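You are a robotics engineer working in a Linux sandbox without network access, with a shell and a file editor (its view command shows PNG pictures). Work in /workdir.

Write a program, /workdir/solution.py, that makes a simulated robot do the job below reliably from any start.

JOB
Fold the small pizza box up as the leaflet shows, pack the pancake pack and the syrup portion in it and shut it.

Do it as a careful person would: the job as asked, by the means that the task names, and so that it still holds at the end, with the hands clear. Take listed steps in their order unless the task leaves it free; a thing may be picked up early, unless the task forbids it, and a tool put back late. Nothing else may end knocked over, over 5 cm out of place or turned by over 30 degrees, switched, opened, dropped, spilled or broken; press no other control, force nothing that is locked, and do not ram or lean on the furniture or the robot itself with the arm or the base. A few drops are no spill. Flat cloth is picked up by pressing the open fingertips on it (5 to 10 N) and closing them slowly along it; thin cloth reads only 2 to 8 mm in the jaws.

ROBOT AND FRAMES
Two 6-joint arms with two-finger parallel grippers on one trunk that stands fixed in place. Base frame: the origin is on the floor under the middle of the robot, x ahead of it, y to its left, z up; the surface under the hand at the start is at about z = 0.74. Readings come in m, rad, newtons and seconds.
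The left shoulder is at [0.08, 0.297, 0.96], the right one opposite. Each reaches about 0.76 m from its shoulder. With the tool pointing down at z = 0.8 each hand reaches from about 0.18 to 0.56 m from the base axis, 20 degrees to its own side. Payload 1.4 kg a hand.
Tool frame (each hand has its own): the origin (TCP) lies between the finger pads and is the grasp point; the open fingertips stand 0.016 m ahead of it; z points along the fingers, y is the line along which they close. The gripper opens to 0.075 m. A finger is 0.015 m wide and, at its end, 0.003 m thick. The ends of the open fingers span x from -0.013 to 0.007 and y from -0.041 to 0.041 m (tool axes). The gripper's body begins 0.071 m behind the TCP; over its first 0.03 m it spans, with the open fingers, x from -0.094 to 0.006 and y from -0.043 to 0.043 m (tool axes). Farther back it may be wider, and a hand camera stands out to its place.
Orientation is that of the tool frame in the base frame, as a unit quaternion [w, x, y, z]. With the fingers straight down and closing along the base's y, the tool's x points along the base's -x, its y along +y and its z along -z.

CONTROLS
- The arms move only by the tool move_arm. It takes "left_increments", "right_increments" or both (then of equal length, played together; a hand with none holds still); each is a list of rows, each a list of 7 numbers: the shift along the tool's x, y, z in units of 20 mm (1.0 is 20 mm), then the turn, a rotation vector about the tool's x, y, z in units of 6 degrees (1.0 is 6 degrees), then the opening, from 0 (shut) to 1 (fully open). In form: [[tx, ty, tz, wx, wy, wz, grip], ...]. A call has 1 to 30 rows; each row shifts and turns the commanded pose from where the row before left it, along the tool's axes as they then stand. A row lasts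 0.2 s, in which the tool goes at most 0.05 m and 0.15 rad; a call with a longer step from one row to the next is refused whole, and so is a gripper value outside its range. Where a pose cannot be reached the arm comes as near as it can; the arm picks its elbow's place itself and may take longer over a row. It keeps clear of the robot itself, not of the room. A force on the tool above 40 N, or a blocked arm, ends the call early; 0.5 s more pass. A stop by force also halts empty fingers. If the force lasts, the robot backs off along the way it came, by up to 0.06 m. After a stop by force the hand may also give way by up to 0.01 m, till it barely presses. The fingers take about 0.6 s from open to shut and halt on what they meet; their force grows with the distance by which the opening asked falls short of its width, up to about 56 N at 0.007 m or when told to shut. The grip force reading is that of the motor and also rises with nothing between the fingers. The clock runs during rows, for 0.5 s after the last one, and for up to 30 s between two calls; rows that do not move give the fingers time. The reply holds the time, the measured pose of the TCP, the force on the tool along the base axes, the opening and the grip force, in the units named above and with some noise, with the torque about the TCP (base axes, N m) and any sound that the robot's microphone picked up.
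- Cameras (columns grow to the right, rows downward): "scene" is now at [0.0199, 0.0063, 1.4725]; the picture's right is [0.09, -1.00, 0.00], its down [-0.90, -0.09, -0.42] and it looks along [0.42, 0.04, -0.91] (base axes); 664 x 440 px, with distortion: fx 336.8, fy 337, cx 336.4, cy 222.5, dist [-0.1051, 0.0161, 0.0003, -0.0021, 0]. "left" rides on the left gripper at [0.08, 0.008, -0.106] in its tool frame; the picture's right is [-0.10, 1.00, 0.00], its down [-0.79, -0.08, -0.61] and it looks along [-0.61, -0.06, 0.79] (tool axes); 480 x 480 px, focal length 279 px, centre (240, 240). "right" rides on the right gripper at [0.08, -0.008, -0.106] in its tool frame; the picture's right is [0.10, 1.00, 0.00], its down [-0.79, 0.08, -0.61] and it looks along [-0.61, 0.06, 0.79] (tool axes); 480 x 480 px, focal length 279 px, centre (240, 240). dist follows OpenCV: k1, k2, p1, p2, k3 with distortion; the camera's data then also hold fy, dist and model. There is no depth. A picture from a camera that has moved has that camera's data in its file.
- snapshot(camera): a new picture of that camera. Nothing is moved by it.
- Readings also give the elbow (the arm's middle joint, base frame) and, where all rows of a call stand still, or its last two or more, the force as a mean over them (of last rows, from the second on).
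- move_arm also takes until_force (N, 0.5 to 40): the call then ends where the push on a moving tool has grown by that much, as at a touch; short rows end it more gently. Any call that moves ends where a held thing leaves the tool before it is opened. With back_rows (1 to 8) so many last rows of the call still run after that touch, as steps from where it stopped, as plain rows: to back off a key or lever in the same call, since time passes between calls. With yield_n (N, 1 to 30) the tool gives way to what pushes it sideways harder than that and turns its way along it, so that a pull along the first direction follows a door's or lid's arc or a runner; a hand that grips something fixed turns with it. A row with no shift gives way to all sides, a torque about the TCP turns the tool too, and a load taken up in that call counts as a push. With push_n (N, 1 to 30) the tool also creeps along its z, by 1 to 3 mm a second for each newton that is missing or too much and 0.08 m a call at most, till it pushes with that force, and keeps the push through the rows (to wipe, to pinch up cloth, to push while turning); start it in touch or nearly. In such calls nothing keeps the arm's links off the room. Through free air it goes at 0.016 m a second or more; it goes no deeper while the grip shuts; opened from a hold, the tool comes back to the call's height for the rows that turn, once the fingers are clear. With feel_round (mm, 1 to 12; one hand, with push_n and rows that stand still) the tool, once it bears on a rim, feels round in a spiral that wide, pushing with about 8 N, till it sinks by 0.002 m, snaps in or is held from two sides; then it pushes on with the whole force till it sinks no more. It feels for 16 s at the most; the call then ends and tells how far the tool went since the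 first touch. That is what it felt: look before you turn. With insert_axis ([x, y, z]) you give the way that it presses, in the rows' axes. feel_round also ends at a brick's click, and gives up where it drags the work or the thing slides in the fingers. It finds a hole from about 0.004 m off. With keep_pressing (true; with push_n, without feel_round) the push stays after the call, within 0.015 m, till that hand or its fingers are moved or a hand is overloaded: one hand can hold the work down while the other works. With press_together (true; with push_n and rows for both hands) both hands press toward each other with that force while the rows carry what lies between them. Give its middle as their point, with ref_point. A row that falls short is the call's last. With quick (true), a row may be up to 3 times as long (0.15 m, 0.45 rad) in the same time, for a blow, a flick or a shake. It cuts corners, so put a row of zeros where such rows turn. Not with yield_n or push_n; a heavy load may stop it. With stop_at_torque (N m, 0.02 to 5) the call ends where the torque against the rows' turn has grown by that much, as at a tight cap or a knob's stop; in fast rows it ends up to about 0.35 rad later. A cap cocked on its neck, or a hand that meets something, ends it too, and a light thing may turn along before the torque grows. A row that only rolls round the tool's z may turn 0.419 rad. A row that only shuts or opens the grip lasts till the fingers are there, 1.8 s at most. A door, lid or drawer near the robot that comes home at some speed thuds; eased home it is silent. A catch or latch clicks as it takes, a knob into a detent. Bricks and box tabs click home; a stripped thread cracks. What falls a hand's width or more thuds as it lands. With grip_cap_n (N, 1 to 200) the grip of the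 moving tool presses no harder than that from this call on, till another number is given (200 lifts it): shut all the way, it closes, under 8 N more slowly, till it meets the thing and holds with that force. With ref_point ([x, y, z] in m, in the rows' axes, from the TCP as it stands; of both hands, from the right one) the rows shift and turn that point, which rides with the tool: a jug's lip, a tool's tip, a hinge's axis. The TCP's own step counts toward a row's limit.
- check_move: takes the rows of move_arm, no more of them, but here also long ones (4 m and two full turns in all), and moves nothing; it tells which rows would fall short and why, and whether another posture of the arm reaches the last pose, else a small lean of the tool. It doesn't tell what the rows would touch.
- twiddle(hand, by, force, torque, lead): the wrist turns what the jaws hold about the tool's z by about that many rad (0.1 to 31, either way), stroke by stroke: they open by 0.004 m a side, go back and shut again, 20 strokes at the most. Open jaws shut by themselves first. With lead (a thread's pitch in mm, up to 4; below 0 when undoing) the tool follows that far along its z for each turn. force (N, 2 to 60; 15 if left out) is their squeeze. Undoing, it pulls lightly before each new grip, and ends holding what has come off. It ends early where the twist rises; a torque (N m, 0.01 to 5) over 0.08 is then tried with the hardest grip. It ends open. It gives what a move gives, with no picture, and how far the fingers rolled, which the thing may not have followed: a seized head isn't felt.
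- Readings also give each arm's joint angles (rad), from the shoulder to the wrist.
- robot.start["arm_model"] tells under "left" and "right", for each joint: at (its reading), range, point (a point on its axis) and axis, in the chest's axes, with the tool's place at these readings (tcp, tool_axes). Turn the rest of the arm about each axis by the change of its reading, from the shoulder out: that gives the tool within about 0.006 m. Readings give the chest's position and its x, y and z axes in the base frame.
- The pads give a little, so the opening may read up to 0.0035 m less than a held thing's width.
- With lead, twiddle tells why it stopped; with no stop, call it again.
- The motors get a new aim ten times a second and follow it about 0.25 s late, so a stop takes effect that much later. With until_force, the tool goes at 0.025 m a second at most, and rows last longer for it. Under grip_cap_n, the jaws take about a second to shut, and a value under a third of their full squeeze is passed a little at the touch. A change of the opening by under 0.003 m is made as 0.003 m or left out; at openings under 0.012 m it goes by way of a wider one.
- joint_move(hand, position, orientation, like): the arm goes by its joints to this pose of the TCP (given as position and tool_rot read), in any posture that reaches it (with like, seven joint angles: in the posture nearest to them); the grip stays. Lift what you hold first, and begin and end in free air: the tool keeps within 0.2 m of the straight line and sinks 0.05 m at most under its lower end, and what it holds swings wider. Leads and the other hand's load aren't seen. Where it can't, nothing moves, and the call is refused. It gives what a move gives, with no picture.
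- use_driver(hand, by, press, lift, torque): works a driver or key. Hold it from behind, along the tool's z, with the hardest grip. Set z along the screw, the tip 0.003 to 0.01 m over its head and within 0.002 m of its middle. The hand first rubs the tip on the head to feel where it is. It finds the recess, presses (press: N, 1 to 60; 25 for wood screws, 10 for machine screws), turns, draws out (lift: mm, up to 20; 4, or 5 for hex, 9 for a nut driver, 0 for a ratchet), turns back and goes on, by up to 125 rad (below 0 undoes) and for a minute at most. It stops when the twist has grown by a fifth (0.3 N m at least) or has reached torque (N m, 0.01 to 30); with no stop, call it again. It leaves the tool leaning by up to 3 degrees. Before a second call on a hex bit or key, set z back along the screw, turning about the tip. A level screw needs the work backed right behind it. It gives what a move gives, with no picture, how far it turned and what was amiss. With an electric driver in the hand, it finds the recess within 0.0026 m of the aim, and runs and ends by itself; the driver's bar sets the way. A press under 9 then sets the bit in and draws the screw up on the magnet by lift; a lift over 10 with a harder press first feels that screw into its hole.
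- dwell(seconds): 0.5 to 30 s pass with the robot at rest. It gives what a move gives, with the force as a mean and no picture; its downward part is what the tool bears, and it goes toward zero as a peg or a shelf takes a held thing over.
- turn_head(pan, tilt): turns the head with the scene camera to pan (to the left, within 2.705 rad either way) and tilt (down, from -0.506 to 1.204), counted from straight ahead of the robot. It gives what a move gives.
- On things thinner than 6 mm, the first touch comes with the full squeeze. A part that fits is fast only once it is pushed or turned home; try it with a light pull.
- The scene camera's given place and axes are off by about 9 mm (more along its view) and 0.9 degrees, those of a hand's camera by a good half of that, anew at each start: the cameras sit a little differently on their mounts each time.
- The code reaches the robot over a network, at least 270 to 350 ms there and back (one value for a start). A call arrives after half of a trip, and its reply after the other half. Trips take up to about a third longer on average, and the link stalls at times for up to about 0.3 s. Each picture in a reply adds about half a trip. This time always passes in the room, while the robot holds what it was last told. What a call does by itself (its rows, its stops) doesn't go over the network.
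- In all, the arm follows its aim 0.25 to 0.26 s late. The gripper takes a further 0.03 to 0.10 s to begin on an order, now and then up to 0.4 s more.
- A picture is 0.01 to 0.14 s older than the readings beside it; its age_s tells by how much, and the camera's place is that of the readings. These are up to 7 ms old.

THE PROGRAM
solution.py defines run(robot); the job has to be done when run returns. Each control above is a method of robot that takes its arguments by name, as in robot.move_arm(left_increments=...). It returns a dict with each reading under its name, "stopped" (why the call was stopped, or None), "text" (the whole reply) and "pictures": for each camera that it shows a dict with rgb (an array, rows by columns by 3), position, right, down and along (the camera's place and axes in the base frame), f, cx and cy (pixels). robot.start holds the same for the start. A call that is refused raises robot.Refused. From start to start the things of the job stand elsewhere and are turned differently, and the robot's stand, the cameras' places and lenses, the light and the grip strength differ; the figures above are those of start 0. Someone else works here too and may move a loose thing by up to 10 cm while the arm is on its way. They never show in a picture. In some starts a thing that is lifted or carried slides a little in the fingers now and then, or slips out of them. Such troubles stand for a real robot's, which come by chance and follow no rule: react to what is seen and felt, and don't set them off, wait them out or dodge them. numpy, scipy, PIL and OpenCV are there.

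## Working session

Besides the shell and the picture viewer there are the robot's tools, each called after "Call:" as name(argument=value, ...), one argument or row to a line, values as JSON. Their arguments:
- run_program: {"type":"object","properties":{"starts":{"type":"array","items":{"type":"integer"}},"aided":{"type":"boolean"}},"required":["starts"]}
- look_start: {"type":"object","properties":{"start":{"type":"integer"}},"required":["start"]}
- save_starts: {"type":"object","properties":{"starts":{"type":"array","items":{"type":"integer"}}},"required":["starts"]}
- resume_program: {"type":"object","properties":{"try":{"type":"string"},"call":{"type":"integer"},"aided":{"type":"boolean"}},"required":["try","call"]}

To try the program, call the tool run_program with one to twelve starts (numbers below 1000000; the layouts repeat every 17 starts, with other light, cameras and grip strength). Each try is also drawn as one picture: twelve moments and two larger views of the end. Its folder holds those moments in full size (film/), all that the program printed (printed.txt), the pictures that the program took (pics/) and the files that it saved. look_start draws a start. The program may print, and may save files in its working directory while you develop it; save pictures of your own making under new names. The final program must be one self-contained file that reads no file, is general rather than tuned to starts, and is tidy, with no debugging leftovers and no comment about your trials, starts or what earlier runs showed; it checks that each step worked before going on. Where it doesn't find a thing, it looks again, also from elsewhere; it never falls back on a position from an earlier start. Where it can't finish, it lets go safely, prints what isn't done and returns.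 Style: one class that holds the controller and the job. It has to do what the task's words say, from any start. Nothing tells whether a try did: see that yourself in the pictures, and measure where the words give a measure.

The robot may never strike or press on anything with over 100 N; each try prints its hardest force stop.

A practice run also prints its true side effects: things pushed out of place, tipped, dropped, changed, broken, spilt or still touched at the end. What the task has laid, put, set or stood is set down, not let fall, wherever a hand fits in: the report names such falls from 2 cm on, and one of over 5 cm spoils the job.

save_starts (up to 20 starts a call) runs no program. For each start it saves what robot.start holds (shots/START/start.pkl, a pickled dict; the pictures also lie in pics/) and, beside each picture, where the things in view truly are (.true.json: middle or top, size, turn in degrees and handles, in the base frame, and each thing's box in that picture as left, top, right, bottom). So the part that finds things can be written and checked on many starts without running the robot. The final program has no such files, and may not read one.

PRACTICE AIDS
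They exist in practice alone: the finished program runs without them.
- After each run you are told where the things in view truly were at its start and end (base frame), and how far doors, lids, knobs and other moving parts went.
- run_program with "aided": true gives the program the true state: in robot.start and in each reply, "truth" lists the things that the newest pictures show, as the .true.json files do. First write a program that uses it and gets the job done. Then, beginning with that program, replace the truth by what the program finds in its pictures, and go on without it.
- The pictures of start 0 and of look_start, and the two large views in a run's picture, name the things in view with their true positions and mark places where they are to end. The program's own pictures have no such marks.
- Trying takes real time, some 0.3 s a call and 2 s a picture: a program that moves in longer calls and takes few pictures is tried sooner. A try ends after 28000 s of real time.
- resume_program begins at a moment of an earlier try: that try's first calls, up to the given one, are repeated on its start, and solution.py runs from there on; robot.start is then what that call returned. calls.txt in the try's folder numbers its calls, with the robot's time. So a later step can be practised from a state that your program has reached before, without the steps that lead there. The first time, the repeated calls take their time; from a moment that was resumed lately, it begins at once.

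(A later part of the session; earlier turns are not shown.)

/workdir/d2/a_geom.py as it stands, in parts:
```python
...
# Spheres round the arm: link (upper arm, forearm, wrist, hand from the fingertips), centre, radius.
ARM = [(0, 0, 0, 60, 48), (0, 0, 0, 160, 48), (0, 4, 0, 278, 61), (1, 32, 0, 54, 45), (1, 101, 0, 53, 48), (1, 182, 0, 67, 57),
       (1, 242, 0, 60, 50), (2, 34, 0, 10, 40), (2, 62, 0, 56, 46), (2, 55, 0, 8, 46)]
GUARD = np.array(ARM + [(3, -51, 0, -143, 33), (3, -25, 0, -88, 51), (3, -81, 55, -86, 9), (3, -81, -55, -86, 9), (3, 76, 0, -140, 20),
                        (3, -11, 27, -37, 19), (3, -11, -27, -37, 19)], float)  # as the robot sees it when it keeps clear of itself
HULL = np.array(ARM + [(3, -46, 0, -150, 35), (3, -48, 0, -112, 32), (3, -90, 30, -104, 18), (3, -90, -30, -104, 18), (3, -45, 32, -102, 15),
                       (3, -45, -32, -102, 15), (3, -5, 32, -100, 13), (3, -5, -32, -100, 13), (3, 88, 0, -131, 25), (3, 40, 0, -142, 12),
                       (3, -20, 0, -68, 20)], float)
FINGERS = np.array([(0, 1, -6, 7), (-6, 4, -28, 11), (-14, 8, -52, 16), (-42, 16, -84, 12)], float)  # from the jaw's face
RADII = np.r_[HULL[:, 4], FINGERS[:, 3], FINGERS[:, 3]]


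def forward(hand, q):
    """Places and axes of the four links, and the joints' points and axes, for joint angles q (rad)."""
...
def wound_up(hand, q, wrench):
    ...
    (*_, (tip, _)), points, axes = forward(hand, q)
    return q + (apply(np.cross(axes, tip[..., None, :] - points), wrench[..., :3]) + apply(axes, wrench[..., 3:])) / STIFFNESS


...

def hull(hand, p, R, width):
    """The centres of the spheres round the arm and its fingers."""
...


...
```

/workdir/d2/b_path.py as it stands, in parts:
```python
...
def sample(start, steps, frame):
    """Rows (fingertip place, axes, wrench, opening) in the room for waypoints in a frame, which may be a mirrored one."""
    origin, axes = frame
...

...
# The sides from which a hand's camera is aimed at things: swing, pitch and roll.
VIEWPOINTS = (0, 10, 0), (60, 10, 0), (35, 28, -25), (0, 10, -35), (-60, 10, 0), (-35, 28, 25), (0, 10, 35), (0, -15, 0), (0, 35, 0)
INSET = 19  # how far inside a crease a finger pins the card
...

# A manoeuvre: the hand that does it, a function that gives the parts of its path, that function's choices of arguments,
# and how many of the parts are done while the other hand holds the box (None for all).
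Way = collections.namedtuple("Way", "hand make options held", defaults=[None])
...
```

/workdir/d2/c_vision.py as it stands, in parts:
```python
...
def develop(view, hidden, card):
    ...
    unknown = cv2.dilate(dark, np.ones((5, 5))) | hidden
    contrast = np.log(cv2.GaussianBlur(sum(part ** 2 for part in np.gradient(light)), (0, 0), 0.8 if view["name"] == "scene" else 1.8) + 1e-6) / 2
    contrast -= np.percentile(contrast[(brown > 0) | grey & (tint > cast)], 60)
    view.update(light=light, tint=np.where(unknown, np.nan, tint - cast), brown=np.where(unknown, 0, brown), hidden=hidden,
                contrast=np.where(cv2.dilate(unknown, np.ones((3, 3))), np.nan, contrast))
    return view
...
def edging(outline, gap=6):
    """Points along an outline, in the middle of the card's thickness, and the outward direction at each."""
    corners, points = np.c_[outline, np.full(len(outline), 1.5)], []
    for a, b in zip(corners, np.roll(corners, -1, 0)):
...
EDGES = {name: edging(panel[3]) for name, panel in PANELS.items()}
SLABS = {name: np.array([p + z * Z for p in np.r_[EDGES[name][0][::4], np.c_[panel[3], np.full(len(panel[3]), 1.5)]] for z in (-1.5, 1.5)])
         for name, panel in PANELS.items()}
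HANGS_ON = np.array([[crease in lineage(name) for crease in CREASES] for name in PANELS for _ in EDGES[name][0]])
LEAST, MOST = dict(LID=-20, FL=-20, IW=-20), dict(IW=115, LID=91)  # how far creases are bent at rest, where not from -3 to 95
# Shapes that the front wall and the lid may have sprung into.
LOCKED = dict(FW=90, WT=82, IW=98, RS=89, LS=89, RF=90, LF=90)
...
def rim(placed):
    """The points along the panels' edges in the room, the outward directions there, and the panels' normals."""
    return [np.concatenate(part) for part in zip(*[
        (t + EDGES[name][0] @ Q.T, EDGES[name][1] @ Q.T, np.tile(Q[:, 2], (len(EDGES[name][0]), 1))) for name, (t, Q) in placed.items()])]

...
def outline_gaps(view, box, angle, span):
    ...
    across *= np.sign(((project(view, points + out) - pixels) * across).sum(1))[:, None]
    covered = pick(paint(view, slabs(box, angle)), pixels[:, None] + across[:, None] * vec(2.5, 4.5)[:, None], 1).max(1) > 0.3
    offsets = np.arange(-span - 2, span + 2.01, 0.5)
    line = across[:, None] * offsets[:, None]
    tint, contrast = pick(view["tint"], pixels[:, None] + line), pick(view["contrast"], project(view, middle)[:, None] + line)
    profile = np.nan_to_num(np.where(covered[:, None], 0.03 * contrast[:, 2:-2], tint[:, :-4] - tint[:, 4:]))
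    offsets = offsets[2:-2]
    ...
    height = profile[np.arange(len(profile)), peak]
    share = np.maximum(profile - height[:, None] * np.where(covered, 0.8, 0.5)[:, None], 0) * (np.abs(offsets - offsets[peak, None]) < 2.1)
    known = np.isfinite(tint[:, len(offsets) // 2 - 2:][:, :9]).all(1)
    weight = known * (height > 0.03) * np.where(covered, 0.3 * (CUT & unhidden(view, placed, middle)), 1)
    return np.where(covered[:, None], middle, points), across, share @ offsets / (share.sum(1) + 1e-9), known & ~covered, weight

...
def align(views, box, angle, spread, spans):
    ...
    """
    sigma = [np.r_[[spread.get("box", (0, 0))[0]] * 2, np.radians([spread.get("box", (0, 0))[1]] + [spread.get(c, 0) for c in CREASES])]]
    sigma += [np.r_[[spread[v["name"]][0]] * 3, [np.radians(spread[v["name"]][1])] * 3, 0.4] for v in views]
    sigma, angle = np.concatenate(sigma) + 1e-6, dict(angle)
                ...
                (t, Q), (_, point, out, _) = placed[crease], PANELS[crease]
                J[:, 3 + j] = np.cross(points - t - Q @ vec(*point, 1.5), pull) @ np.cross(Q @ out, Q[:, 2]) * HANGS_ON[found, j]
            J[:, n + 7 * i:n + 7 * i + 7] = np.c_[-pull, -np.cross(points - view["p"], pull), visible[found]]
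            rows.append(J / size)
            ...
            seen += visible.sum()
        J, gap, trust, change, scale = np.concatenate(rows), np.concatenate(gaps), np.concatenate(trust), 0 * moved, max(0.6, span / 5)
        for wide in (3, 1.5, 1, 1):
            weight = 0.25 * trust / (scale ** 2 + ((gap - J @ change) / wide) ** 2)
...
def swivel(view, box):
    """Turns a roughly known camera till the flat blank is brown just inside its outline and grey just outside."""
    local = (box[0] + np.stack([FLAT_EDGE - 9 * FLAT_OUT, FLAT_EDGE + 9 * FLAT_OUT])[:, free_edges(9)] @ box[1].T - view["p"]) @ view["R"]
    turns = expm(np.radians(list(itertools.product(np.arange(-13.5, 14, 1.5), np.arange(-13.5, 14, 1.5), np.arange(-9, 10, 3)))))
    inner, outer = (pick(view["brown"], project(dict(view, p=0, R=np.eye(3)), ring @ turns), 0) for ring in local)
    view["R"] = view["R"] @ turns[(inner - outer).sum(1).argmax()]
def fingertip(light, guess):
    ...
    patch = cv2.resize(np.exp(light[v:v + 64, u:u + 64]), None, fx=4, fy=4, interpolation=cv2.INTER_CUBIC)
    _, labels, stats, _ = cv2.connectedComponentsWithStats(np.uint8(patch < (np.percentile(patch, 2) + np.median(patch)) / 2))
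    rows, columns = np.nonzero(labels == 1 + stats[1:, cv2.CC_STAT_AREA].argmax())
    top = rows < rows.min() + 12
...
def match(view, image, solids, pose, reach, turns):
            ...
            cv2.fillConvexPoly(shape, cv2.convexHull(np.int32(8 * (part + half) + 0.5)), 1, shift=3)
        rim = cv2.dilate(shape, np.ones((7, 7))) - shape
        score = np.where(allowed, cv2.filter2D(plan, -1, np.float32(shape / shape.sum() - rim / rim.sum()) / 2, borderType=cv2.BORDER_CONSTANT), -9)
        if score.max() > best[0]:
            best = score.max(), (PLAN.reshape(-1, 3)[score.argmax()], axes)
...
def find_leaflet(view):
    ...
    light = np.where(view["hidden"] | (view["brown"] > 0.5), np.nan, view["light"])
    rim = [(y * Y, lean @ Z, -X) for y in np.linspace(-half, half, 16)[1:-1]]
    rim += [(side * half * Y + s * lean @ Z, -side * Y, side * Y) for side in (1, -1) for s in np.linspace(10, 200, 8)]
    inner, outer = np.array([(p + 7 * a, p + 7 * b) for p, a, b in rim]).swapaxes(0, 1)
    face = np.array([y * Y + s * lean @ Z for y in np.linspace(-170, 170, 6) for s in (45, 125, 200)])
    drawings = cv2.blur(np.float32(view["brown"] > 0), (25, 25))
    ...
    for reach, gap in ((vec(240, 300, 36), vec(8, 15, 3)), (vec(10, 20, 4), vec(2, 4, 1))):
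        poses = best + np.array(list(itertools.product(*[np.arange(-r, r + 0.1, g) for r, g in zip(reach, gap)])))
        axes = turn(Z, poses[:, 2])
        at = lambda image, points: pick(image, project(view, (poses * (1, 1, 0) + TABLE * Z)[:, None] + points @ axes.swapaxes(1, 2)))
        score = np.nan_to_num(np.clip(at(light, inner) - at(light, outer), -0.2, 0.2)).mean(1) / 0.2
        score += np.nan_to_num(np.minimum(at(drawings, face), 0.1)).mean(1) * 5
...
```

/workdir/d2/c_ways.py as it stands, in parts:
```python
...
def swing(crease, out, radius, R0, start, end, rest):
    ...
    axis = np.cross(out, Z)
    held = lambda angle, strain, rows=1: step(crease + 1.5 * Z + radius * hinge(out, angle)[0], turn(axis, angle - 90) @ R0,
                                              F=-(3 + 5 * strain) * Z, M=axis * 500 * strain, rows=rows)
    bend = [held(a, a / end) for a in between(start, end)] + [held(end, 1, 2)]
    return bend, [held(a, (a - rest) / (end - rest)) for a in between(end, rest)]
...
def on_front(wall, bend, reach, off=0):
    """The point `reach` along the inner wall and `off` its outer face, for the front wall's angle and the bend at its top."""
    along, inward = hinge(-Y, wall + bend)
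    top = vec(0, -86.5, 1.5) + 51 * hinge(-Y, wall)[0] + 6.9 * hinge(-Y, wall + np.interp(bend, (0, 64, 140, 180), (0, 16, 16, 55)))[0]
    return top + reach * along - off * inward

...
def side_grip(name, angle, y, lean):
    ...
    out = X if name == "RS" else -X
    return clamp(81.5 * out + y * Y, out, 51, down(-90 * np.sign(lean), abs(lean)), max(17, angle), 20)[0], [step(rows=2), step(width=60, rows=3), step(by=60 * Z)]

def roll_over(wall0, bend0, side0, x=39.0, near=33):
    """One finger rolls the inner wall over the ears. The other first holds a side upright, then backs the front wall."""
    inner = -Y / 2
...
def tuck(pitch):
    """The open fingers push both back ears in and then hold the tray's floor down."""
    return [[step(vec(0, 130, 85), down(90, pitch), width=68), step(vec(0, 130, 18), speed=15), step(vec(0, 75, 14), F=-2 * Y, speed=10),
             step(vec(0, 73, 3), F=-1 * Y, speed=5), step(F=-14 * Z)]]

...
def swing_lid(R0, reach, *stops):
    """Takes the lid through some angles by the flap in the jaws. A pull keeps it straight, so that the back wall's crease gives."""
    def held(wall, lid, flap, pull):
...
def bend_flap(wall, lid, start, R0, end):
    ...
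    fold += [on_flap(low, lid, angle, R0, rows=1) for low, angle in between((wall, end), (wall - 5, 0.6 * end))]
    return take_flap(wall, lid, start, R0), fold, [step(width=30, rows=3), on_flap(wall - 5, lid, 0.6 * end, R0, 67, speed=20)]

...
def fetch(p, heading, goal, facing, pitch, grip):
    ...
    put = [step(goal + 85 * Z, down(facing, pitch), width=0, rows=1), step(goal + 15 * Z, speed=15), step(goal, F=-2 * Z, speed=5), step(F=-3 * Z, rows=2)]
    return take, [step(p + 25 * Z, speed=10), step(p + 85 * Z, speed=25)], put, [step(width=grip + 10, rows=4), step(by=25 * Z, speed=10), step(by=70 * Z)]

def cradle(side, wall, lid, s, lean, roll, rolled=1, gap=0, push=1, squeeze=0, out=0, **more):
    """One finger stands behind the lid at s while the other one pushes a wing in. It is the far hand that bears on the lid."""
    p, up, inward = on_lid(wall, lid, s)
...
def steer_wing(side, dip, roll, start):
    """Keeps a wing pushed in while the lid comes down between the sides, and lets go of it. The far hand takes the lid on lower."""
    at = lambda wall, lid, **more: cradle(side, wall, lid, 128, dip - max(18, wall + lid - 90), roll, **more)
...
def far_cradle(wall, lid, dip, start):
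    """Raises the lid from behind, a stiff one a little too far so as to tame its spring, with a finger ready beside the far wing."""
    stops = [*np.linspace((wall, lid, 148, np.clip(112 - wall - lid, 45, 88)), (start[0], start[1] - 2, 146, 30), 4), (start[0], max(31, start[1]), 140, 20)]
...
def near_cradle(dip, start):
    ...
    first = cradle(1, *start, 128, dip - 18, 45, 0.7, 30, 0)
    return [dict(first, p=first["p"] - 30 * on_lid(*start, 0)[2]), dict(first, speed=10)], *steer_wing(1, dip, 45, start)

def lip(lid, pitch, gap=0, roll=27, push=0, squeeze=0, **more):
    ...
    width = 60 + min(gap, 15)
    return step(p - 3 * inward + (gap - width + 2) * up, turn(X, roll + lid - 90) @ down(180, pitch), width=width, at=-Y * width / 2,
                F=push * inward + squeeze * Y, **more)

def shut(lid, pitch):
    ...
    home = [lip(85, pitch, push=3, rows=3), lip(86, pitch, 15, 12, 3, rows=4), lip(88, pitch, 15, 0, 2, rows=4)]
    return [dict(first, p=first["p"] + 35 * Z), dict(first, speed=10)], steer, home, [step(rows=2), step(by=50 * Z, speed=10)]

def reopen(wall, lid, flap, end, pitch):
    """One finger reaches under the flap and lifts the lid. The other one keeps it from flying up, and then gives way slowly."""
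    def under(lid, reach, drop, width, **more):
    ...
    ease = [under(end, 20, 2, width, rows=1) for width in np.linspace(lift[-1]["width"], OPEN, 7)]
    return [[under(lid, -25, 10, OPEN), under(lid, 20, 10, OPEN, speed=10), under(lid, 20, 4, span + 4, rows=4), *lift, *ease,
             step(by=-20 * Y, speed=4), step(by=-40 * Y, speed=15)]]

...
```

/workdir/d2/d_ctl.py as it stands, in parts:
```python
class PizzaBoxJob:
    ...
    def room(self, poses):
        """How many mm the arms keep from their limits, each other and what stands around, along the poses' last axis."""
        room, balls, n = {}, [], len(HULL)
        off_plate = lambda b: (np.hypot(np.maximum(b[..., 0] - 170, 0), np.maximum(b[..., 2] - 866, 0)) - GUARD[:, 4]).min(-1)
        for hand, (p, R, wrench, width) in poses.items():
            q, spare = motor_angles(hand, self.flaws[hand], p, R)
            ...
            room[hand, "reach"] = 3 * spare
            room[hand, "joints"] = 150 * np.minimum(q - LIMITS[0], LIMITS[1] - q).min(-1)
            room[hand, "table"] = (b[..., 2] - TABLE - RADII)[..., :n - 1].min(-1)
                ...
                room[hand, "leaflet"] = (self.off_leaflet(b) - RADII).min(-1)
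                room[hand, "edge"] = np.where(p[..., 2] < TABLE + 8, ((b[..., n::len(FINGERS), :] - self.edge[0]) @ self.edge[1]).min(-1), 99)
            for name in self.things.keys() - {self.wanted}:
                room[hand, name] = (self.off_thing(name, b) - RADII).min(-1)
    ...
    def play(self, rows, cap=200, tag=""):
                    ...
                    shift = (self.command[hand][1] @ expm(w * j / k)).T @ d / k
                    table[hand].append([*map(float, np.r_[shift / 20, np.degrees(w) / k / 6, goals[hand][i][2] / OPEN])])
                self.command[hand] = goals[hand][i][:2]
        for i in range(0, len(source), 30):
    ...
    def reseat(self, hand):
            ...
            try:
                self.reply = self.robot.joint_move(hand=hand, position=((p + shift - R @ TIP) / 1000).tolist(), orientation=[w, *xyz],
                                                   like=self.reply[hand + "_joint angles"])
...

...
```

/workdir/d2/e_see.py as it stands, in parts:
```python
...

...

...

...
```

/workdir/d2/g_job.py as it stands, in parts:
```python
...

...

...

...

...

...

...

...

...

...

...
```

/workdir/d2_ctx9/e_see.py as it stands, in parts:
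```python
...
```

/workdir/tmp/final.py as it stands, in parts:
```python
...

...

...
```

```bash
cd /workdir; cp tmp/final.py tmp/final_old.py; cat > tmp/tidy2.py <<'EOF'
exec(open('/workdir/tmp/ed.py').read())
f='a_geom.py'
between(f,'ARM = [','RADII =','''ARM = [(0, 0, 0, 60, 48), (0, 0, 0, 160, 48), (0, 4, 0, 278, 61),
       (1, 32, 0, 54, 45), (1, 101, 0, 53, 48), (1, 182, 0, 67, 57), (1, 242, 0, 60, 50),
       (2, 34, 0, 10, 40), (2, 62, 0, 56, 46), (2, 55, 0, 8, 46)]
# With the hand as the robot sees it when it keeps clear of itself, and with the hand as it is.
GUARD = np.array(ARM + [(3, -51, 0, -143, 33), (3, -25, 0, -88, 51), (3, -81, 55, -86, 9), (3, -81, -55, -86, 9),
                        (3, 76, 0, -140, 20), (3, -11, 27, -37, 19), (3, -11, -27, -37, 19)], float)
HULL = np.array(ARM + [(3, -46, 0, -150, 35), (3, -48, 0, -112, 32), (3, -90, 30, -104, 18), (3, -90, -30, -104, 18),
                       (3, -45, 32, -102, 15), (3, -45, -32, -102, 15), (3, -5, 32, -100, 13), (3, -5, -32, -100, 13),
                       (3, 88, 0, -131, 25), (3, 40, 0, -142, 12), (3, -20, 0, -68, 20)], float)
# Spheres round a finger: centre, from the jaw's face, and radius.
FINGERS = np.array([(0, 1, -6, 7), (-6, 4, -28, 11), (-14, 8, -52, 16), (-42, 16, -84, 12)], float)
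''')
sub(f,'''    return q + (apply(np.cross(axes, tip[..., None, :] - points), wrench[..., :3]) + apply(axes, wrench[..., 3:])) / STIFFNESS''',
'''    torque = apply(np.cross(axes, tip[..., None, :] - points), wrench[..., :3]) + apply(axes, wrench[..., 3:])
    return q + torque / STIFFNESS''')
f='b_path.py'
sub(f,'"""Rows (fingertip place, axes, wrench, opening) in the room for waypoints in a frame, which may be a mirrored one."""','"""Rows (fingertip place, axes, wrench, opening) in the room for waypoints in a frame, which may be mirrored."""')
between(f,'VIEWPOINTS =','AJAR =','''VIEWPOINTS = [(0, 10, 0), (60, 10, 0), (35, 28, -25), (0, 10, -35), (-60, 10, 0), (-35, 28, 25), (0, 10, 35),
              (0, -15, 0), (0, 35, 0)]
INSET = 19  # how far inside a crease a finger pins the card
# The squeeze and the press with which an edge is prised up, one after the other till it rises.
NIPS = (13, 20), (13, 24), (21, 20)
# The angles of the back wall and the lid at which the wings are pushed in, by whether the lid has gone limp.
''')
sub(f,'''# A manoeuvre: the hand that does it, a function that gives the parts of its path, that function's choices of arguments,
# and how many of the parts are done while the other hand holds the box (None for all).''',
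'''# A manoeuvre: the hand that does it, a function that gives the parts of its path, that function's choices of
# arguments, and how many of the parts are done while the other hand holds the box (None for all).''')
f='c_vision.py'
sub(f,'''    contrast = np.log(cv2.GaussianBlur(sum(part ** 2 for part in np.gradient(light)), (0, 0), 0.8 if view["name"] == "scene" else 1.8) + 1e-6) / 2
''','''    blur = 0.8 if view["name"] == "scene" else 1.8
    contrast = np.log(cv2.GaussianBlur(sum(part ** 2 for part in np.gradient(light)), (0, 0), blur) + 1e-6) / 2
''')
sub(f,'''    view.update(light=light, tint=np.where(unknown, np.nan, tint - cast), brown=np.where(unknown, 0, brown), hidden=hidden,
                contrast=np.where(cv2.dilate(unknown, np.ones((3, 3))), np.nan, contrast))''',
'''    view.update(light=light, tint=np.where(unknown, np.nan, tint - cast), brown=np.where(unknown, 0, brown),
                contrast=np.where(cv2.dilate(unknown, np.ones((3, 3))), np.nan, contrast), hidden=hidden)''')
sub(f,'''SLABS = {name: np.array([p + z * Z for p in np.r_[EDGES[name][0][::4], np.c_[panel[3], np.full(len(panel[3]), 1.5)]] for z in (-1.5, 1.5)])
         for name, panel in PANELS.items()}''','''SLABS = {name: np.array([p + z * Z for p in np.r_[EDGES[name][0][::4], raised(panel[3])] for z in (-1.5, 1.5)])
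         for name, panel in PANELS.items()}''')
sub(f,'corners, points = np.c_[outline, np.full(len(outline), 1.5)], []','corners, points = raised(outline), []')
sub('c_card.py','''def scatter(outline, gap=14):
    """Points all over a convex outline."""
    corners = np.c_[outline, np.full(len(outline), 1.5)]
''','''def raised(outline):
    """An outline's corners in the middle of the card's thickness."""
    return np.c_[outline, np.full(len(outline), 1.5)]


def scatter(outline, gap=14):
    """Points all over a convex outline."""
    corners = raised(outline)
''')
sub(f,'''LEAST, MOST = dict(LID=-20, FL=-20, IW=-20), dict(IW=115, LID=91)  # how far creases are bent at rest, where not from -3 to 95
''','''# How far creases can be bent at rest, where that is not from -3 to 95.
LEAST, MOST = dict(LID=-20, FL=-20, IW=-20), dict(IW=115, LID=91)
''')
sub(f,'''    return [np.concatenate(part) for part in zip(*[
        (t + EDGES[name][0] @ Q.T, EDGES[name][1] @ Q.T, np.tile(Q[:, 2], (len(EDGES[name][0]), 1))) for name, (t, Q) in placed.items()])]''',
'''    panels = [(t + EDGES[name][0] @ Q.T, EDGES[name][1] @ Q.T, np.tile(Q[:, 2], (len(EDGES[name][0]), 1)))
              for name, (t, Q) in placed.items()]
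    return [np.concatenate(part) for part in zip(*panels)]''')
sub(f,'''    covered = pick(paint(view, slabs(box, angle)), pixels[:, None] + across[:, None] * vec(2.5, 4.5)[:, None], 1).max(1) > 0.3
''','''    beside = pixels[:, None] + across[:, None] * vec(2.5, 4.5)[:, None]
    covered = pick(paint(view, slabs(box, angle)), beside, 1).max(1) > 0.3
''')
sub(f,'''    tint, contrast = pick(view["tint"], pixels[:, None] + line), pick(view["contrast"], project(view, middle)[:, None] + line)
''','''    tint = pick(view["tint"], pixels[:, None] + line)
    contrast = pick(view["contrast"], project(view, middle)[:, None] + line)
''')
sub(f,'''    share = np.maximum(profile - height[:, None] * np.where(covered, 0.8, 0.5)[:, None], 0) * (np.abs(offsets - offsets[peak, None]) < 2.1)
''','''    crest = np.maximum(profile - height[:, None] * np.where(covered, 0.8, 0.5)[:, None], 0)
    crest = crest * (np.abs(offsets - offsets[peak, None]) < 2.1)
    gaps = crest @ offsets / (crest.sum(1) + 1e-9)
''')
sub(f,'''across, share @ offsets / (share.sum(1) + 1e-9), known''','''across, gaps, known''')
sub(f,'''    sigma = [np.r_[[spread.get("box", (0, 0))[0]] * 2, np.radians([spread.get("box", (0, 0))[1]] + [spread.get(c, 0) for c in CREASES])]]
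''','''    shift, spin = spread.get("box", (0, 0))
    sigma = [np.r_[shift, shift, np.radians([spin] + [spread.get(crease, 0) for crease in CREASES])]]
''')
sub(f,'''                J[:, 3 + j] = np.cross(points - t - Q @ vec(*point, 1.5), pull) @ np.cross(Q @ out, Q[:, 2]) * HANGS_ON[found, j]
''','''                lever, axis = points - t - Q @ vec(*point, 1.5), np.cross(Q @ out, Q[:, 2])
                J[:, 3 + j] = np.cross(lever, pull) @ axis * HANGS_ON[found, j]
''')
sub(f,'''        J, gap, trust, change, scale = np.concatenate(rows), np.concatenate(gaps), np.concatenate(trust), 0 * moved, max(0.6, span / 5)
''','''        J, gap, trust = map(np.concatenate, (rows, gaps, trust))
        change, scale = 0 * moved, max(0.6, span / 5)
''')
sub(f,'''    local = (box[0] + np.stack([FLAT_EDGE - 9 * FLAT_OUT, FLAT_EDGE + 9 * FLAT_OUT])[:, free_edges(9)] @ box[1].T - view["p"]) @ view["R"]
    turns = expm(np.radians(list(itertools.product(np.arange(-13.5, 14, 1.5), np.arange(-13.5, 14, 1.5), np.arange(-9, 10, 3)))))
''','''    rings = np.stack([FLAT_EDGE - 9 * FLAT_OUT, FLAT_EDGE + 9 * FLAT_OUT])[:, free_edges(9)]
    local = (box[0] + rings @ box[1].T - view["p"]) @ view["R"]
    turns = expm(np.radians(product(np.arange(-13.5, 14, 1.5), np.arange(-13.5, 14, 1.5), np.arange(-9, 10, 3))))
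''')
sub(f,'''    _, labels, stats, _ = cv2.connectedComponentsWithStats(np.uint8(patch < (np.percentile(patch, 2) + np.median(patch)) / 2))
''','''    dark = np.uint8(patch < (np.percentile(patch, 2) + np.median(patch)) / 2)
    _, labels, stats, _ = cv2.connectedComponentsWithStats(dark)
''')
sub(f,'''        rim = cv2.dilate(shape, np.ones((7, 7))) - shape
        score = np.where(allowed, cv2.filter2D(plan, -1, np.float32(shape / shape.sum() - rim / rim.sum()) / 2, borderType=cv2.BORDER_CONSTANT), -9)
''','''        halo = cv2.dilate(shape, np.ones((7, 7))) - shape
        kernel = np.float32(shape / shape.sum() - halo / halo.sum()) / 2
        score = np.where(allowed, cv2.filter2D(plan, -1, kernel, borderType=cv2.BORDER_CONSTANT), -9)
''')
sub(f,'''    rim = [(y * Y, lean @ Z, -X) for y in np.linspace(-half, half, 16)[1:-1]]
    rim += [(side * half * Y + s * lean @ Z, -side * Y, side * Y) for side in (1, -1) for s in np.linspace(10, 200, 8)]
    inner, outer = np.array([(p + 7 * a, p + 7 * b) for p, a, b in rim]).swapaxes(0, 1)
''','''    edge = [(y * Y, lean @ Z, -X) for y in np.linspace(-half, half, 16)[1:-1]]
    edge += [(side * half * Y + s * lean @ Z, -side * Y, side * Y) for side in (1, -1) for s in np.linspace(10, 200, 8)]
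    inner, outer = np.array([(p + 7 * a, p + 7 * b) for p, a, b in edge]).swapaxes(0, 1)
''')
sub(f,'''        poses = best + np.array(list(itertools.product(*[np.arange(-r, r + 0.1, g) for r, g in zip(reach, gap)])))
        axes = turn(Z, poses[:, 2])
        at = lambda image, points: pick(image, project(view, (poses * (1, 1, 0) + TABLE * Z)[:, None] + points @ axes.swapaxes(1, 2)))
''','''        poses = best + np.array(product(*[np.arange(-r, r + 0.1, g) for r, g in zip(reach, gap)]))
        feet, axes = (poses * (1, 1, 0) + TABLE * Z)[:, None], turn(Z, poses[:, 2])
        at = lambda image, points: pick(image, project(view, feet + points @ axes.swapaxes(1, 2)))
''')
f='c_ways.py'
sub(f,'''    held = lambda angle, strain, rows=1: step(crease + 1.5 * Z + radius * hinge(out, angle)[0], turn(axis, angle - 90) @ R0,
                                              F=-(3 + 5 * strain) * Z, M=axis * 500 * strain, rows=rows)
''','''
    def held(angle, strain, rows=1):
        return step(crease + 1.5 * Z + radius * hinge(out, angle)[0], turn(axis, angle - 90) @ R0,
                    F=-(3 + 5 * strain) * Z, M=axis * 500 * strain, rows=rows)

''')
sub(f,'"""The point `reach` along the inner wall and `off` its outer face, for the front wall\'s angle and the bend at its top."""','"""The point `reach` along the inner wall and `off` its outer face, for the front wall\'s angle and top bend."""')
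sub(f,'''    top = vec(0, -86.5, 1.5) + 51 * hinge(-Y, wall)[0] + 6.9 * hinge(-Y, wall + np.interp(bend, (0, 64, 140, 180), (0, 16, 16, 55)))[0]
''','''    first_crease = np.interp(bend, (0, 64, 140, 180), (0, 16, 16, 55))
    top = vec(0, -86.5, 1.5) + 51 * hinge(-Y, wall)[0] + 6.9 * hinge(-Y, wall + first_crease)[0]
''')
sub(f,'''    return clamp(81.5 * out + y * Y, out, 51, down(-90 * np.sign(lean), abs(lean)), max(17, angle), 20)[0], [step(rows=2), step(width=60, rows=3), step(by=60 * Z)]''',
'''    take, _ = clamp(81.5 * out + y * Y, out, 51, down(-90 * np.sign(lean), abs(lean)), max(17, angle), 20)
    return take, [step(rows=2), step(width=60, rows=3), step(by=60 * Z)]''')
sub(f,'"""One finger rolls the inner wall over the ears. The other first holds a side upright, then backs the front wall."""','"""One finger rolls the inner wall over the ears. The other holds a side upright, then backs the front wall."""')
sub(f,'"""Takes the lid through some angles by the flap in the jaws. A pull keeps it straight, so that the back wall\'s crease gives."""',
'''"""Takes the lid through some stops (back wall, lid, flap, pull) by the flap in the jaws, and lets go of it.

    The pull keeps the lid straight, so that the back wall's crease gives.
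    """''')
sub(f,'''    return take_flap(wall, lid, start, R0), fold, [step(width=30, rows=3), on_flap(wall - 5, lid, 0.6 * end, R0, 67, speed=20)]''',
'''    leave = [step(width=30, rows=3), on_flap(wall - 5, lid, 0.6 * end, R0, 67, speed=20)]
    return take_flap(wall, lid, start, R0), fold, leave''')
sub(f,'''    return take, [step(p + 25 * Z, speed=10), step(p + 85 * Z, speed=25)], put, [step(width=grip + 10, rows=4), step(by=25 * Z, speed=10), step(by=70 * Z)]''',
'''    lift = [step(p + 25 * Z, speed=10), step(p + 85 * Z, speed=25)]
    leave = [step(width=grip + 10, rows=4), step(by=25 * Z, speed=10), step(by=70 * Z)]
    return take, lift, put, leave''')
sub(f,'"""One finger stands behind the lid at s while the other one pushes a wing in. It is the far hand that bears on the lid."""','"""One finger stands behind the lid at s while the other pushes a wing in. The far hand bears on the lid."""')
sub(f,'"""Keeps a wing pushed in while the lid comes down between the sides, and lets go of it. The far hand takes the lid on lower."""','"""Keeps a wing pushed in while the lid comes down between the sides. The far hand then takes the lid lower."""')
sub(f,'"""Raises the lid from behind, a stiff one a little too far so as to tame its spring, with a finger ready beside the far wing."""',
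'''"""Raises the lid from behind, with a finger ready beside the far wing.

    A stiff lid is taken a little too far, so as to tame its spring.
    """''')
sub(f,'''    return [dict(first, p=first["p"] - 30 * on_lid(*start, 0)[2]), dict(first, speed=10)], *steer_wing(1, dip, 45, start)''',
'''    reach = [dict(first, p=first["p"] - 30 * on_lid(*start, 0)[2]), dict(first, speed=10)]
    return reach, *steer_wing(1, dip, 45, start)''')
sub(f,'''    return [dict(first, p=first["p"] + 35 * Z), dict(first, speed=10)], steer, home, [step(rows=2), step(by=50 * Z, speed=10)]''',
'''    reach = [dict(first, p=first["p"] + 35 * Z), dict(first, speed=10)]
    return reach, steer, home, [step(rows=2), step(by=50 * Z, speed=10)]''')
sub(f,'"""One finger reaches under the flap and lifts the lid. The other one keeps it from flying up, and then gives way slowly."""','"""One finger reaches under the flap and lifts the lid. The other keeps it from flying up, and gives way slowly."""')
sub(f,'''    return [[under(lid, -25, 10, OPEN), under(lid, 20, 10, OPEN, speed=10), under(lid, 20, 4, span + 4, rows=4), *lift, *ease,
             step(by=-20 * Y, speed=4), step(by=-40 * Y, speed=15)]]''',
'''    reach = [under(lid, -25, 10, OPEN), under(lid, 20, 10, OPEN, speed=10), under(lid, 20, 4, span + 4, rows=4)]
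    return [reach + lift + ease + [step(by=-20 * Y, speed=4), step(by=-40 * Y, speed=15)]]''')
sub(f,'''    return [[step(vec(0, 130, 85), down(90, pitch), width=68), step(vec(0, 130, 18), speed=15), step(vec(0, 75, 14), F=-2 * Y, speed=10),
             step(vec(0, 73, 3), F=-1 * Y, speed=5), step(F=-14 * Z)]]''',
'''    return [[step(vec(0, 130, 85), down(90, pitch), width=68), step(vec(0, 130, 18), speed=15),
             step(vec(0, 75, 14), F=-2 * Y, speed=10), step(vec(0, 73, 3), F=-1 * Y, speed=5), step(F=-14 * Z)]]''')
sub(f,'''    return step(p - 3 * inward + (gap - width + 2) * up, turn(X, roll + lid - 90) @ down(180, pitch), width=width, at=-Y * width / 2,
                F=push * inward + squeeze * Y, **more)''','''    return step(p - 3 * inward + (gap - width + 2) * up, turn(X, roll + lid - 90) @ down(180, pitch),
                width=width, at=-Y * width / 2, F=push * inward + squeeze * Y, **more)''')
f='d_ctl.py'
sub(f,'"""How many mm the arms keep from their limits, each other and what stands around, along the poses\' last axis."""','"""How far the arms keep from their limits, each other and what stands around, along the poses\' last axis."""')
sub(f,'''        off_plate = lambda b: (np.hypot(np.maximum(b[..., 0] - 170, 0), np.maximum(b[..., 2] - 866, 0)) - GUARD[:, 4]).min(-1)
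''','')
sub('a_geom.py','''def hull(hand, p, R, width):''','''def off_plate(balls):
    """How far those spheres keep from the plate that the arms stand on."""
    return (np.hypot(np.maximum(balls[..., 0] - 170, 0), np.maximum(balls[..., 2] - 866, 0)) - GUARD[:, 4]).min(-1)


def off_limits(q):
    """How far the joints keep from their limits, as the way that the hand could go."""
    return 150 * np.minimum(q - LIMITS[0], LIMITS[1] - q).min(-1)


def hull(hand, p, R, width):''')
sub(f,'150 * np.minimum(q - LIMITS[0], LIMITS[1] - q).min(-1)','off_limits(q)',2)
sub(f,'''                room[hand, "edge"] = np.where(p[..., 2] < TABLE + 8, ((b[..., n::len(FINGERS), :] - self.edge[0]) @ self.edge[1]).min(-1), 99)
''','''                inland = ((b[..., n::len(FINGERS), :] - self.edge[0]) @ self.edge[1]).min(-1)
                room[hand, "edge"] = np.where(p[..., 2] < TABLE + 8, inland, 99)
''')
sub(f,'''                    table[hand].append([*map(float, np.r_[shift / 20, np.degrees(w) / k / 6, goals[hand][i][2] / OPEN])])
''','''                    table[hand].append(np.r_[shift / 20, np.degrees(w) / k / 6, goals[hand][i][2] / OPEN].tolist())
''')
sub(f,'''        aims, loss = dict(self.aim), re.search(r"row (\\d+) \\((\\w+) hand\\): the held thing left", self.reply["stopped"] or "")
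''','''        aims = dict(self.aim)
        loss = re.search(r"row (\\d+) \\((\\w+) hand\\): the held thing left", self.reply["stopped"] or "")
''')
sub(f,'''                self.reply = self.robot.joint_move(hand=hand, position=((p + shift - R @ TIP) / 1000).tolist(), orientation=[w, *xyz],
                                                   like=self.reply[hand + "_joint angles"])''','''                self.reply = self.robot.joint_move(hand=hand, position=((p + shift - R @ TIP) / 1000).tolist(),
                                                   orientation=[w, *xyz], like=self.reply[hand + "_joint angles"])''')
sub(f,'''            ways = [[step(by=up * Z - back * row[1][:, 2], speed=25)]
                    for up, back in ((0, 0), (30, 0), (0, 40), (70, 0), (40, 50), (120, 0), (0, 100), (80, 80), (180, 0))]
''','''            shifts = (0, 0), (30, 0), (0, 40), (70, 0), (40, 50), (120, 0), (0, 100), (80, 80), (180, 0)
            ways = [[step(by=up * Z - back * row[1][:, 2], speed=25)] for up, back in shifts]
''')
sub(f,'''            return [way for way in ways if self.clearance(hand, way).min() >= floor and self.margin({hand: way}) >= room] or ways[:1]
''','''            free = [way for way in ways if self.clearance(hand, way).min() >= floor and self.margin({hand: way}) >= room]
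            return free or ways[:1]
''')
sub(f,'''                if self.aim[hand][0][2] < TABLE + 75:
                    self.play({hand: sample(self.aim[hand], [step(by=Z * (TABLE + 80 - self.aim[hand][0][2]))], ROOM)}, cap)
''','''                height = self.aim[hand][0][2] - TABLE
                if height < 75:
                    self.play({hand: sample(self.aim[hand], [step(by=Z * (80 - height))], ROOM)}, cap)
''')
f='e_see.py'
sub(f,'"""Finds the flat blank with the arms out of the way. If its lid lies to the left, the job is done in mirror image."""','"""Finds the flat blank. If its lid lies to the left, the job is done in mirror image."""')
sub(f,'''            (origin, axes), _, share, _ = align([dict(view)], pose, self.angle, dict(box=(30, 8), scene=(7, 0.7)), (6, 4, 3, 2, 2))
            if share > 0.6:
                mirrored = axes[0, 0] > 0
                self.box = origin, axes * vec(-1 if mirrored else 1, 1, 1)
                self.front, self.back = HANDS[::-1] if mirrored else HANDS
''','''            spread = dict(box=(30, 8), scene=(7, 0.7))
            (origin, axes), _, share, _ = align([dict(view)], pose, self.angle, spread, (6, 4, 3, 2, 2))
            if share > 0.6:
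                flipped = axes[0, 0] > 0
                self.box = origin, axes * vec(-1 if flipped else 1, 1, 1)
                self.front, self.back = HANDS[::-1] if flipped else HANDS
''')
sub(f,'"""Finds the arms\' flaws and the cameras\' skew that explain where the views show the blank and the fingertips."""','"""Finds the arms\' flaws and the cameras\' skew that explain where the views show the blank and the fingers."""')
sub(f,'''        doubt = np.r_[6, 6, 9, [0.011] * 3, [3.3, 3.3, 6, 0.006, 0.006, 0.005] * 2,
                      np.tile(np.r_[8, 3, 1.3, np.radians([0.5, 0.15, 0.3, 1.9, 1.7, 2.8]), 1, 1.1, 1.1], 2), 30, 30, 0.1]
''','''        head, wrist = [6, 6, 9, 0.011, 0.011, 0.011], [3.3, 3.3, 6, 0.006, 0.006, 0.005]
        arm = np.r_[8, 3, 1.3, np.radians([0.5, 0.15, 0.3, 1.9, 1.7, 2.8]), 1, 1.1, 1.1]
        doubt = np.r_[head, wrist, wrist, arm, arm, 30, 30, 0.1]  # how far cameras, arms and the blank may be off
''')
sub(f,'''        solids = [origin + CUBE * (size + 8) @ axes.T] + [p + SKINS[name] @ R.T for name, (p, R) in self.goods().items() if name != but]
''','''        solids = [origin + CUBE * (size + 8) @ axes.T]
        solids += [p + SKINS[name] @ R.T for name, (p, R) in self.goods().items() if name != but]
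''')
sub(f,'"""The score and the pose of a thing to pack in a view. It is warmer than the table, and both redder and paler than the card."""',
'''"""The score and the pose of a thing to pack in a view.

        It is warmer in colour than the table, and its parts are redder or paler than the card.
        """''')
sub(f,'''        for reach, turns in ((reach, np.arange(0, 180, 9)), (25, np.arange(-12, 13, 3))):
            score, pose = match(view, odd, [SKINS[name]], pose, reach, turns if SIZES[name][0] > SIZES[name][1] else [0])
''','''        oblong = SIZES[name][0] > SIZES[name][1]
        for reach, turns in ((reach, np.arange(0, 180, 9)), (25, np.arange(-12, 13, 3))):
            score, pose = match(view, odd, [SKINS[name]], pose, reach, turns if oblong else [0])
''')
sub(f,'''        fixed = [*LOCKED] * bool(self.locked or self.tray) + ["RB", "LB"] * ("BW" in self.worked) + ["RW", "LW"] * self.wings_in()
        return [name for name in CREASES if name in self.worked and name not in fixed + ["BW"] * self.lid_low() + ["WT"]]
''','''        fixed = ["WT"] + [*LOCKED] * bool(self.locked or self.tray) + ["RB", "LB"] * ("BW" in self.worked)
        fixed += ["RW", "LW"] * self.wings_in() + ["BW"] * self.lid_low()
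        return [name for name in CREASES if name in self.worked and name not in fixed]
''')
sub(f,'"""Fits the box to the views, searching through all angles of the loose creases. Returns how well it fits, the box and its angles."""',
'''"""Fits the box to the views, searching through all angles of the loose creases.

        Returns how well it fits, the box's pose and its angles.
        """''')
sub(f,'''                angle[crease] = max(tried, key=lambda a: evidence(views, box, angle | {crease: a}, crease) - min(abs(a - expected[crease]) / 4, 7))
            copies = [dict(view) for view in views]
            box, angle, share, _ = align(copies, box, angle, spread | {"box": (4, 1.5)}, (5, 3, 2, 2) if loose else (9, 5, 3, 2, 2))
''','''                surprise = lambda a: min(abs(a - expected[crease]) / 4, 7)
                angle[crease] = max(tried, key=lambda a: evidence(views, box, angle | {crease: a}, crease) - surprise(a))
            copies, spans = [dict(view) for view in views], (5, 3, 2, 2) if loose else (9, 5, 3, 2, 2)
            box, angle, share, _ = align(copies, box, angle, spread | {"box": (4, 1.5)}, spans)
''')
sub(f,'"""Fits the box where it is expected. Failing that, seeks it all round, in the other shapes that it may have taken."""','"""Fits the box where it is expected. Failing that, seeks it all round, in the other shapes it may have."""')
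sub(f,'''            starts = []
            for shape in [{}] + shapes:
                angle = self.angle | shape
                found = match(views[0], np.where(views[0]["clutter"], 0, views[0]["brown"]), slabs(ROOM, angle), self.box, 170, np.arange(-42, 43, 6))[1]
                for box in (self.box, found):
                    box, fitted, share, _ = align([dict(views[0])], box, angle, dict.fromkeys(shape, 8) | dict(box=(25, 6), scene=(0.7, 0.07)), (10, 6, 4, 3))
                    starts.append((share - 2 * misfit(views[0], box, fitted), fitted, box))
            for (_, angle, box), creases in itertools.product(sorted(starts, key=lambda start: -start[0])[:3], (self.bent(), [])):
''','''            starts, brown = [], np.where(views[0]["clutter"], 0, views[0]["brown"])
            for shape in [{}] + shapes:
                angle, spread = self.angle | shape, dict.fromkeys(shape, 8) | dict(box=(25, 6), scene=(0.7, 0.07))
                found = match(views[0], brown, slabs(ROOM, angle), self.box, 170, np.arange(-42, 43, 6))[1]
                for box in (self.box, found):
                    box, fitted, share, _ = align([dict(views[0])], box, angle, spread, (10, 6, 4, 3))
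                    starts.append((share - 2 * misfit(views[0], box, fitted), fitted, box))
            starts.sort(key=lambda start: -start[0])
            for (_, angle, box), creases in itertools.product(starts[:3], (self.bent(), [])):
''')
sub(f,'"""Looks at the box and the things. The creases named have just been worked, and may stand near the angles given."""','"""Looks at the box and the things. The creases named have just been worked, to about the angles given."""')
f='f_plan.py'
sub(f,'''        `busy` holds the rows that the other hand goes through meanwhile; the hand itself then counts as at its path's end.''',
'''        `busy` holds the other hand's rows meanwhile; if it moves, the hand itself counts as at its path's end.''')
sub(f,'''                room = min(room, self.room({way.hand: columns(mine, 0), self.other(way.hand): columns(busy, 0)})["arms"] + 3)
''','''                both = {way.hand: columns(mine, 0), self.other(way.hand): columns(busy, 0)}
                room = min(room, self.room(both)["arms"] + 3)
''')
sub(f,'''                p, wrench = origins[left, None] + turned(p), np.concatenate([turned(wrench[:, :3]), mirror[1] * turned(wrench[:, 3:])], -1)
                room = self.room({way.hand: (p, axes[left, None] @ R * mirror, wrench, np.broadcast_to(width, p.shape[:-1]))})
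''','''                p, R = origins[left, None] + turned(p), axes[left, None] @ R * mirror
                wrench = np.concatenate([turned(wrench[:, :3]), mirror[1] * turned(wrench[:, 3:])], -1)
                room = self.room({way.hand: (p, R, wrench, np.broadcast_to(width, p.shape[:-1]))})
''')
sub(f,'"""How far the card keeps from the leaflet, the robot and the space over the things, and its floor from the table\'s edge."""','"""How far the card keeps from the leaflet, the robot, the table\'s edge and the space over the things."""')
sub(f,'''        names = [name for name in ("RS", "LS") if self.angle[name] > 55] or [name for name in ("RS", "LS") if self.angle[name] > 15]
''','''        above = lambda least: [name for name in ("RS", "LS") if self.angle[name] > least]
        names = above(55) or above(15)
''')
sub(f,'''        near = (aside(origins) < np.maximum((135, 160, 1), aside(origin) + 1)).all(1) & (frames[:, 0, 0] < max(-0.68, axes[0, 0] + 0.01)) | (np.abs(grid) < 2).all(1)
''','''        central = (aside(origins) < np.maximum((135, 160, 1), aside(origin) + 1)).all(1)
        crosswise = frames[:, 0, 0] < max(-0.68, axes[0, 0] + 0.01)
        near = central & crosswise | (np.abs(grid) < 2).all(1)
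''')
f='g_job.py'
sub(f,'''        return Way(hand, lambda crease, R0: prise(crease, out, length, R0, min(20, self.slope(names)), self.inset, NIPS[self.nip][1]), spots)
''','''        def make(crease, R0):
            return prise(crease, out, length, R0, min(20, self.slope(names)), self.inset, NIPS[self.nip][1])

        return Way(hand, make, spots)
''')
sub(f,'''            return twist(foot, up, end * Y, inward, 38, 25, flip, lean, self.angle[name] if start is None else start, top, 60)
''','''            angle = self.angle[name] if start is None else start
            return twist(foot, up, end * Y, inward, 38, 25, flip, lean, angle, top, 60)
''')
sub(f,'''            return take, rise, [step(on_front(60, 30, reach - 3.4), R0, rows=6), step(width=50, rows=3), step(by=45 * Z)]
''','''            leave = [step(on_front(60, 30, reach - 3.4), R0, rows=6), step(width=50, rows=3), step(by=45 * Z)]
            return take, rise, leave
''')
sub(f,'''        return Way(self.front, make, spots), self.prising(self.front, ("IW", "WT"), -Y, 52, spots), self.holding(self.back, 72, 18, 25)
''','''        lift = self.prising(self.front, ("IW", "WT"), -Y, 52, spots)
        return Way(self.front, make, spots), lift, self.holding(self.back, 72, 18, 25)
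''')
sub(f,'''            return [side_grip("LS", self.angle["LS"], 50, lean)[0] + [on_side("LS", 90, 50, lean, F=-3 * Z, rows=3), step(F=-9 * Z, rows=2)]]
''','''            take, _ = side_grip("LS", self.angle["LS"], 50, lean)
            return [take + [on_side("LS", 90, 50, lean, F=-3 * Z, rows=3), step(F=-9 * Z, rows=2)]]
''')
sub(f,'''            bend = self.slope(("IW", "WT"))
            return roll_over(self.angle["FW"], bend, self.angle["RS"]) if bend < 65 else roll_again(self.angle["FW"], lean)
''','''            wall, bend = self.angle["FW"], self.slope(("IW", "WT"))
            return roll_over(wall, bend, self.angle["RS"]) if bend < 65 else roll_again(wall, lean)
''')
sub(f,'"""The back hand presses on the pinched wall\'s top while the jaws drag the tabs over their slots, and ease to let them sink."""',
'''"""Whether the tabs have clicked home.

        The back hand presses on the pinched wall's top while the jaws drag the tabs over their slots, and ease to let
        them sink.
        """''')
sub(f,'''            self.move(self.front, [step(width=40, rows=3), step(by=(66 - self.tip(self.front)[2]) * Z), step(by=vec(0, -25, 25))])
''','''            rise = (66 - self.tip(self.front)[2]) * Z
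            self.move(self.front, [step(width=40, rows=3), step(by=rise), step(by=vec(0, -25, 25))])
''')
sub(f,'''        return Way(self.back, make, spots), self.prising(self.back, ["FL"], Y, 42.3, spots), Way(self.front, tuck, product((32, 26, 38)))
''','''        lift = self.prising(self.back, ["FL"], Y, 42.3, spots)
        return Way(self.back, make, spots), lift, Way(self.front, tuck, product((32, 26, 38)))
''')
sub(f,'''            self.work_lid(Way(self.back, lambda pitch: lift_folded_lid(*self.lid_angles(), down(180, pitch)), product((20, 32, 44))), BW=26, LID=5, FL=35)
''','''            make = lambda pitch: lift_folded_lid(*self.lid_angles(), down(180, pitch))
            self.work_lid(Way(self.back, make, product((20, 32, 44))), BW=26, LID=5, FL=35)
''')
sub(f,'''        return (Way(self.back, lambda dip: far_cradle(*self.lid_angles()[:2], dip, self.ajar), product((39, 49, 29)), 1),
                Way(self.front, lambda dip: near_cradle(dip, self.ajar), product((74, 84, 64)), 0),
                Way(self.front, lambda pitch: shut(np.clip(self.slope(("BW", "LID")) - 90, 45, 72), pitch), product((15, 25, 5)), 0),
                Way(self.back, backstop, product((36, 30)), 0))
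''','''        far = lambda dip: far_cradle(self.angle["BW"], self.angle["LID"], dip, self.ajar)
        near = lambda dip: near_cradle(dip, self.ajar)
        flap = lambda pitch: shut(np.clip(self.slope(("BW", "LID")) - 90, 45, 72), pitch)
        return (Way(self.back, far, product((39, 49, 29)), 1), Way(self.front, near, product((74, 84, 64)), 0),
                Way(self.front, flap, product((15, 25, 5)), 0), Way(self.back, backstop, product((36, 30)), 0))
''')
sub(f,'"""Steers the wings and the flap in, and presses on the lid\'s edge till the fingertips meet the front wall beside it."""','"""Steers the wings and the flap in, and presses on the lid\'s edge till the fingertips meet the front wall."""')
sub(f,'''            ways = [sample(self.aim[hand], [step(rows=2), step(width=max(40, self.width(hand) + 8), rows=3), step(by=shift, speed=15)], ROOM)
''','''            release = [step(rows=2), step(width=max(40, self.width(hand) + 8), rows=3)]
            ways = [sample(self.aim[hand], release + [step(by=shift, speed=15)], ROOM)
''')
sub(f,'''        for hand, way in [(None, None), *product(HANDS, VIEWPOINTS[:2])]:
            with contextlib.suppress(Mishap):
                if not hand or self.visit(hand, [self.box[0] + self.box[1] @ vec(0, y, 40) for y in (30, -40, 100)], way):
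''','''        targets = [self.box[0] + self.box[1] @ vec(0, y, 40) for y in (30, -40, 100)]
        for hand, way in [(None, None), *product(HANDS, VIEWPOINTS[:2])]:
            with contextlib.suppress(Mishap):
                if not hand or self.visit(hand, targets, way):
''')
sub(f,'''    def steps(self):''','''    def back_stands(self):
        return self.slope(("BW", "LID")) > 32 and self.angle["BW"] > 28

    def steps(self):''')
sub(f,'''lambda: self.slope(("BW", "LID")) > 32 and self.angle["BW"] > 28, self.raise_back''','''self.back_stands, self.raise_back''')
EOF
python3 tmp/tidy2.py && python3 d2/zfinal.py tmp/final.py; cat tmp/dg.py
```

```text
2229 lines
import sys,time
exec(open('/workdir/d2/zoff.py').read())
def load(run,n):
    l=[l for l in pickle.load(open('/workdir/runs/%s/log.pkl'%run,'rb')) if l['n']<=n][-1]
    j=offline(15); vars(j).update(pickle.loads(pickle.dumps(l['memo']))); j.reply=l['r']; j.note=lambda *a:print('   #',*a); return j
def where(j):
    mi=mirroring(j.box[1]); A=mi[:,None]*j.box[1]
    return '(%d,%d,%d)'%(*(j.box[0]*mi)[:2],round(np.degrees(np.arctan2(A[1,0],A[0,0]))%360))
def why(j,work,hold):
    o=''; rows_=j.room_for(work)[1]
    for w in work+[hold]*bool(hold):
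        m,opt,rows=j.choose(w,rows_ if w is hold else None); r=j.room({w.hand:columns(rows,0)}); o+=' | %s %d %s %s'%(w.hand[0],m,opt,{k[1][:5]:int(v) for k,v in r.items() if v<15})
    return o+' card %d'%j.card_room(j.box[0][None],j.box[1][None])[0]
def tryplace(j,*jobs,enough=12):
    b=j.box; f=j.better_place(jobs,enough)
    if f: j.box=f[1][-1],turn(Z,f[2][-1])@j.box[1]
    for job in jobs: print('  ',where(j),why(j,*job))
    j.box=b
```

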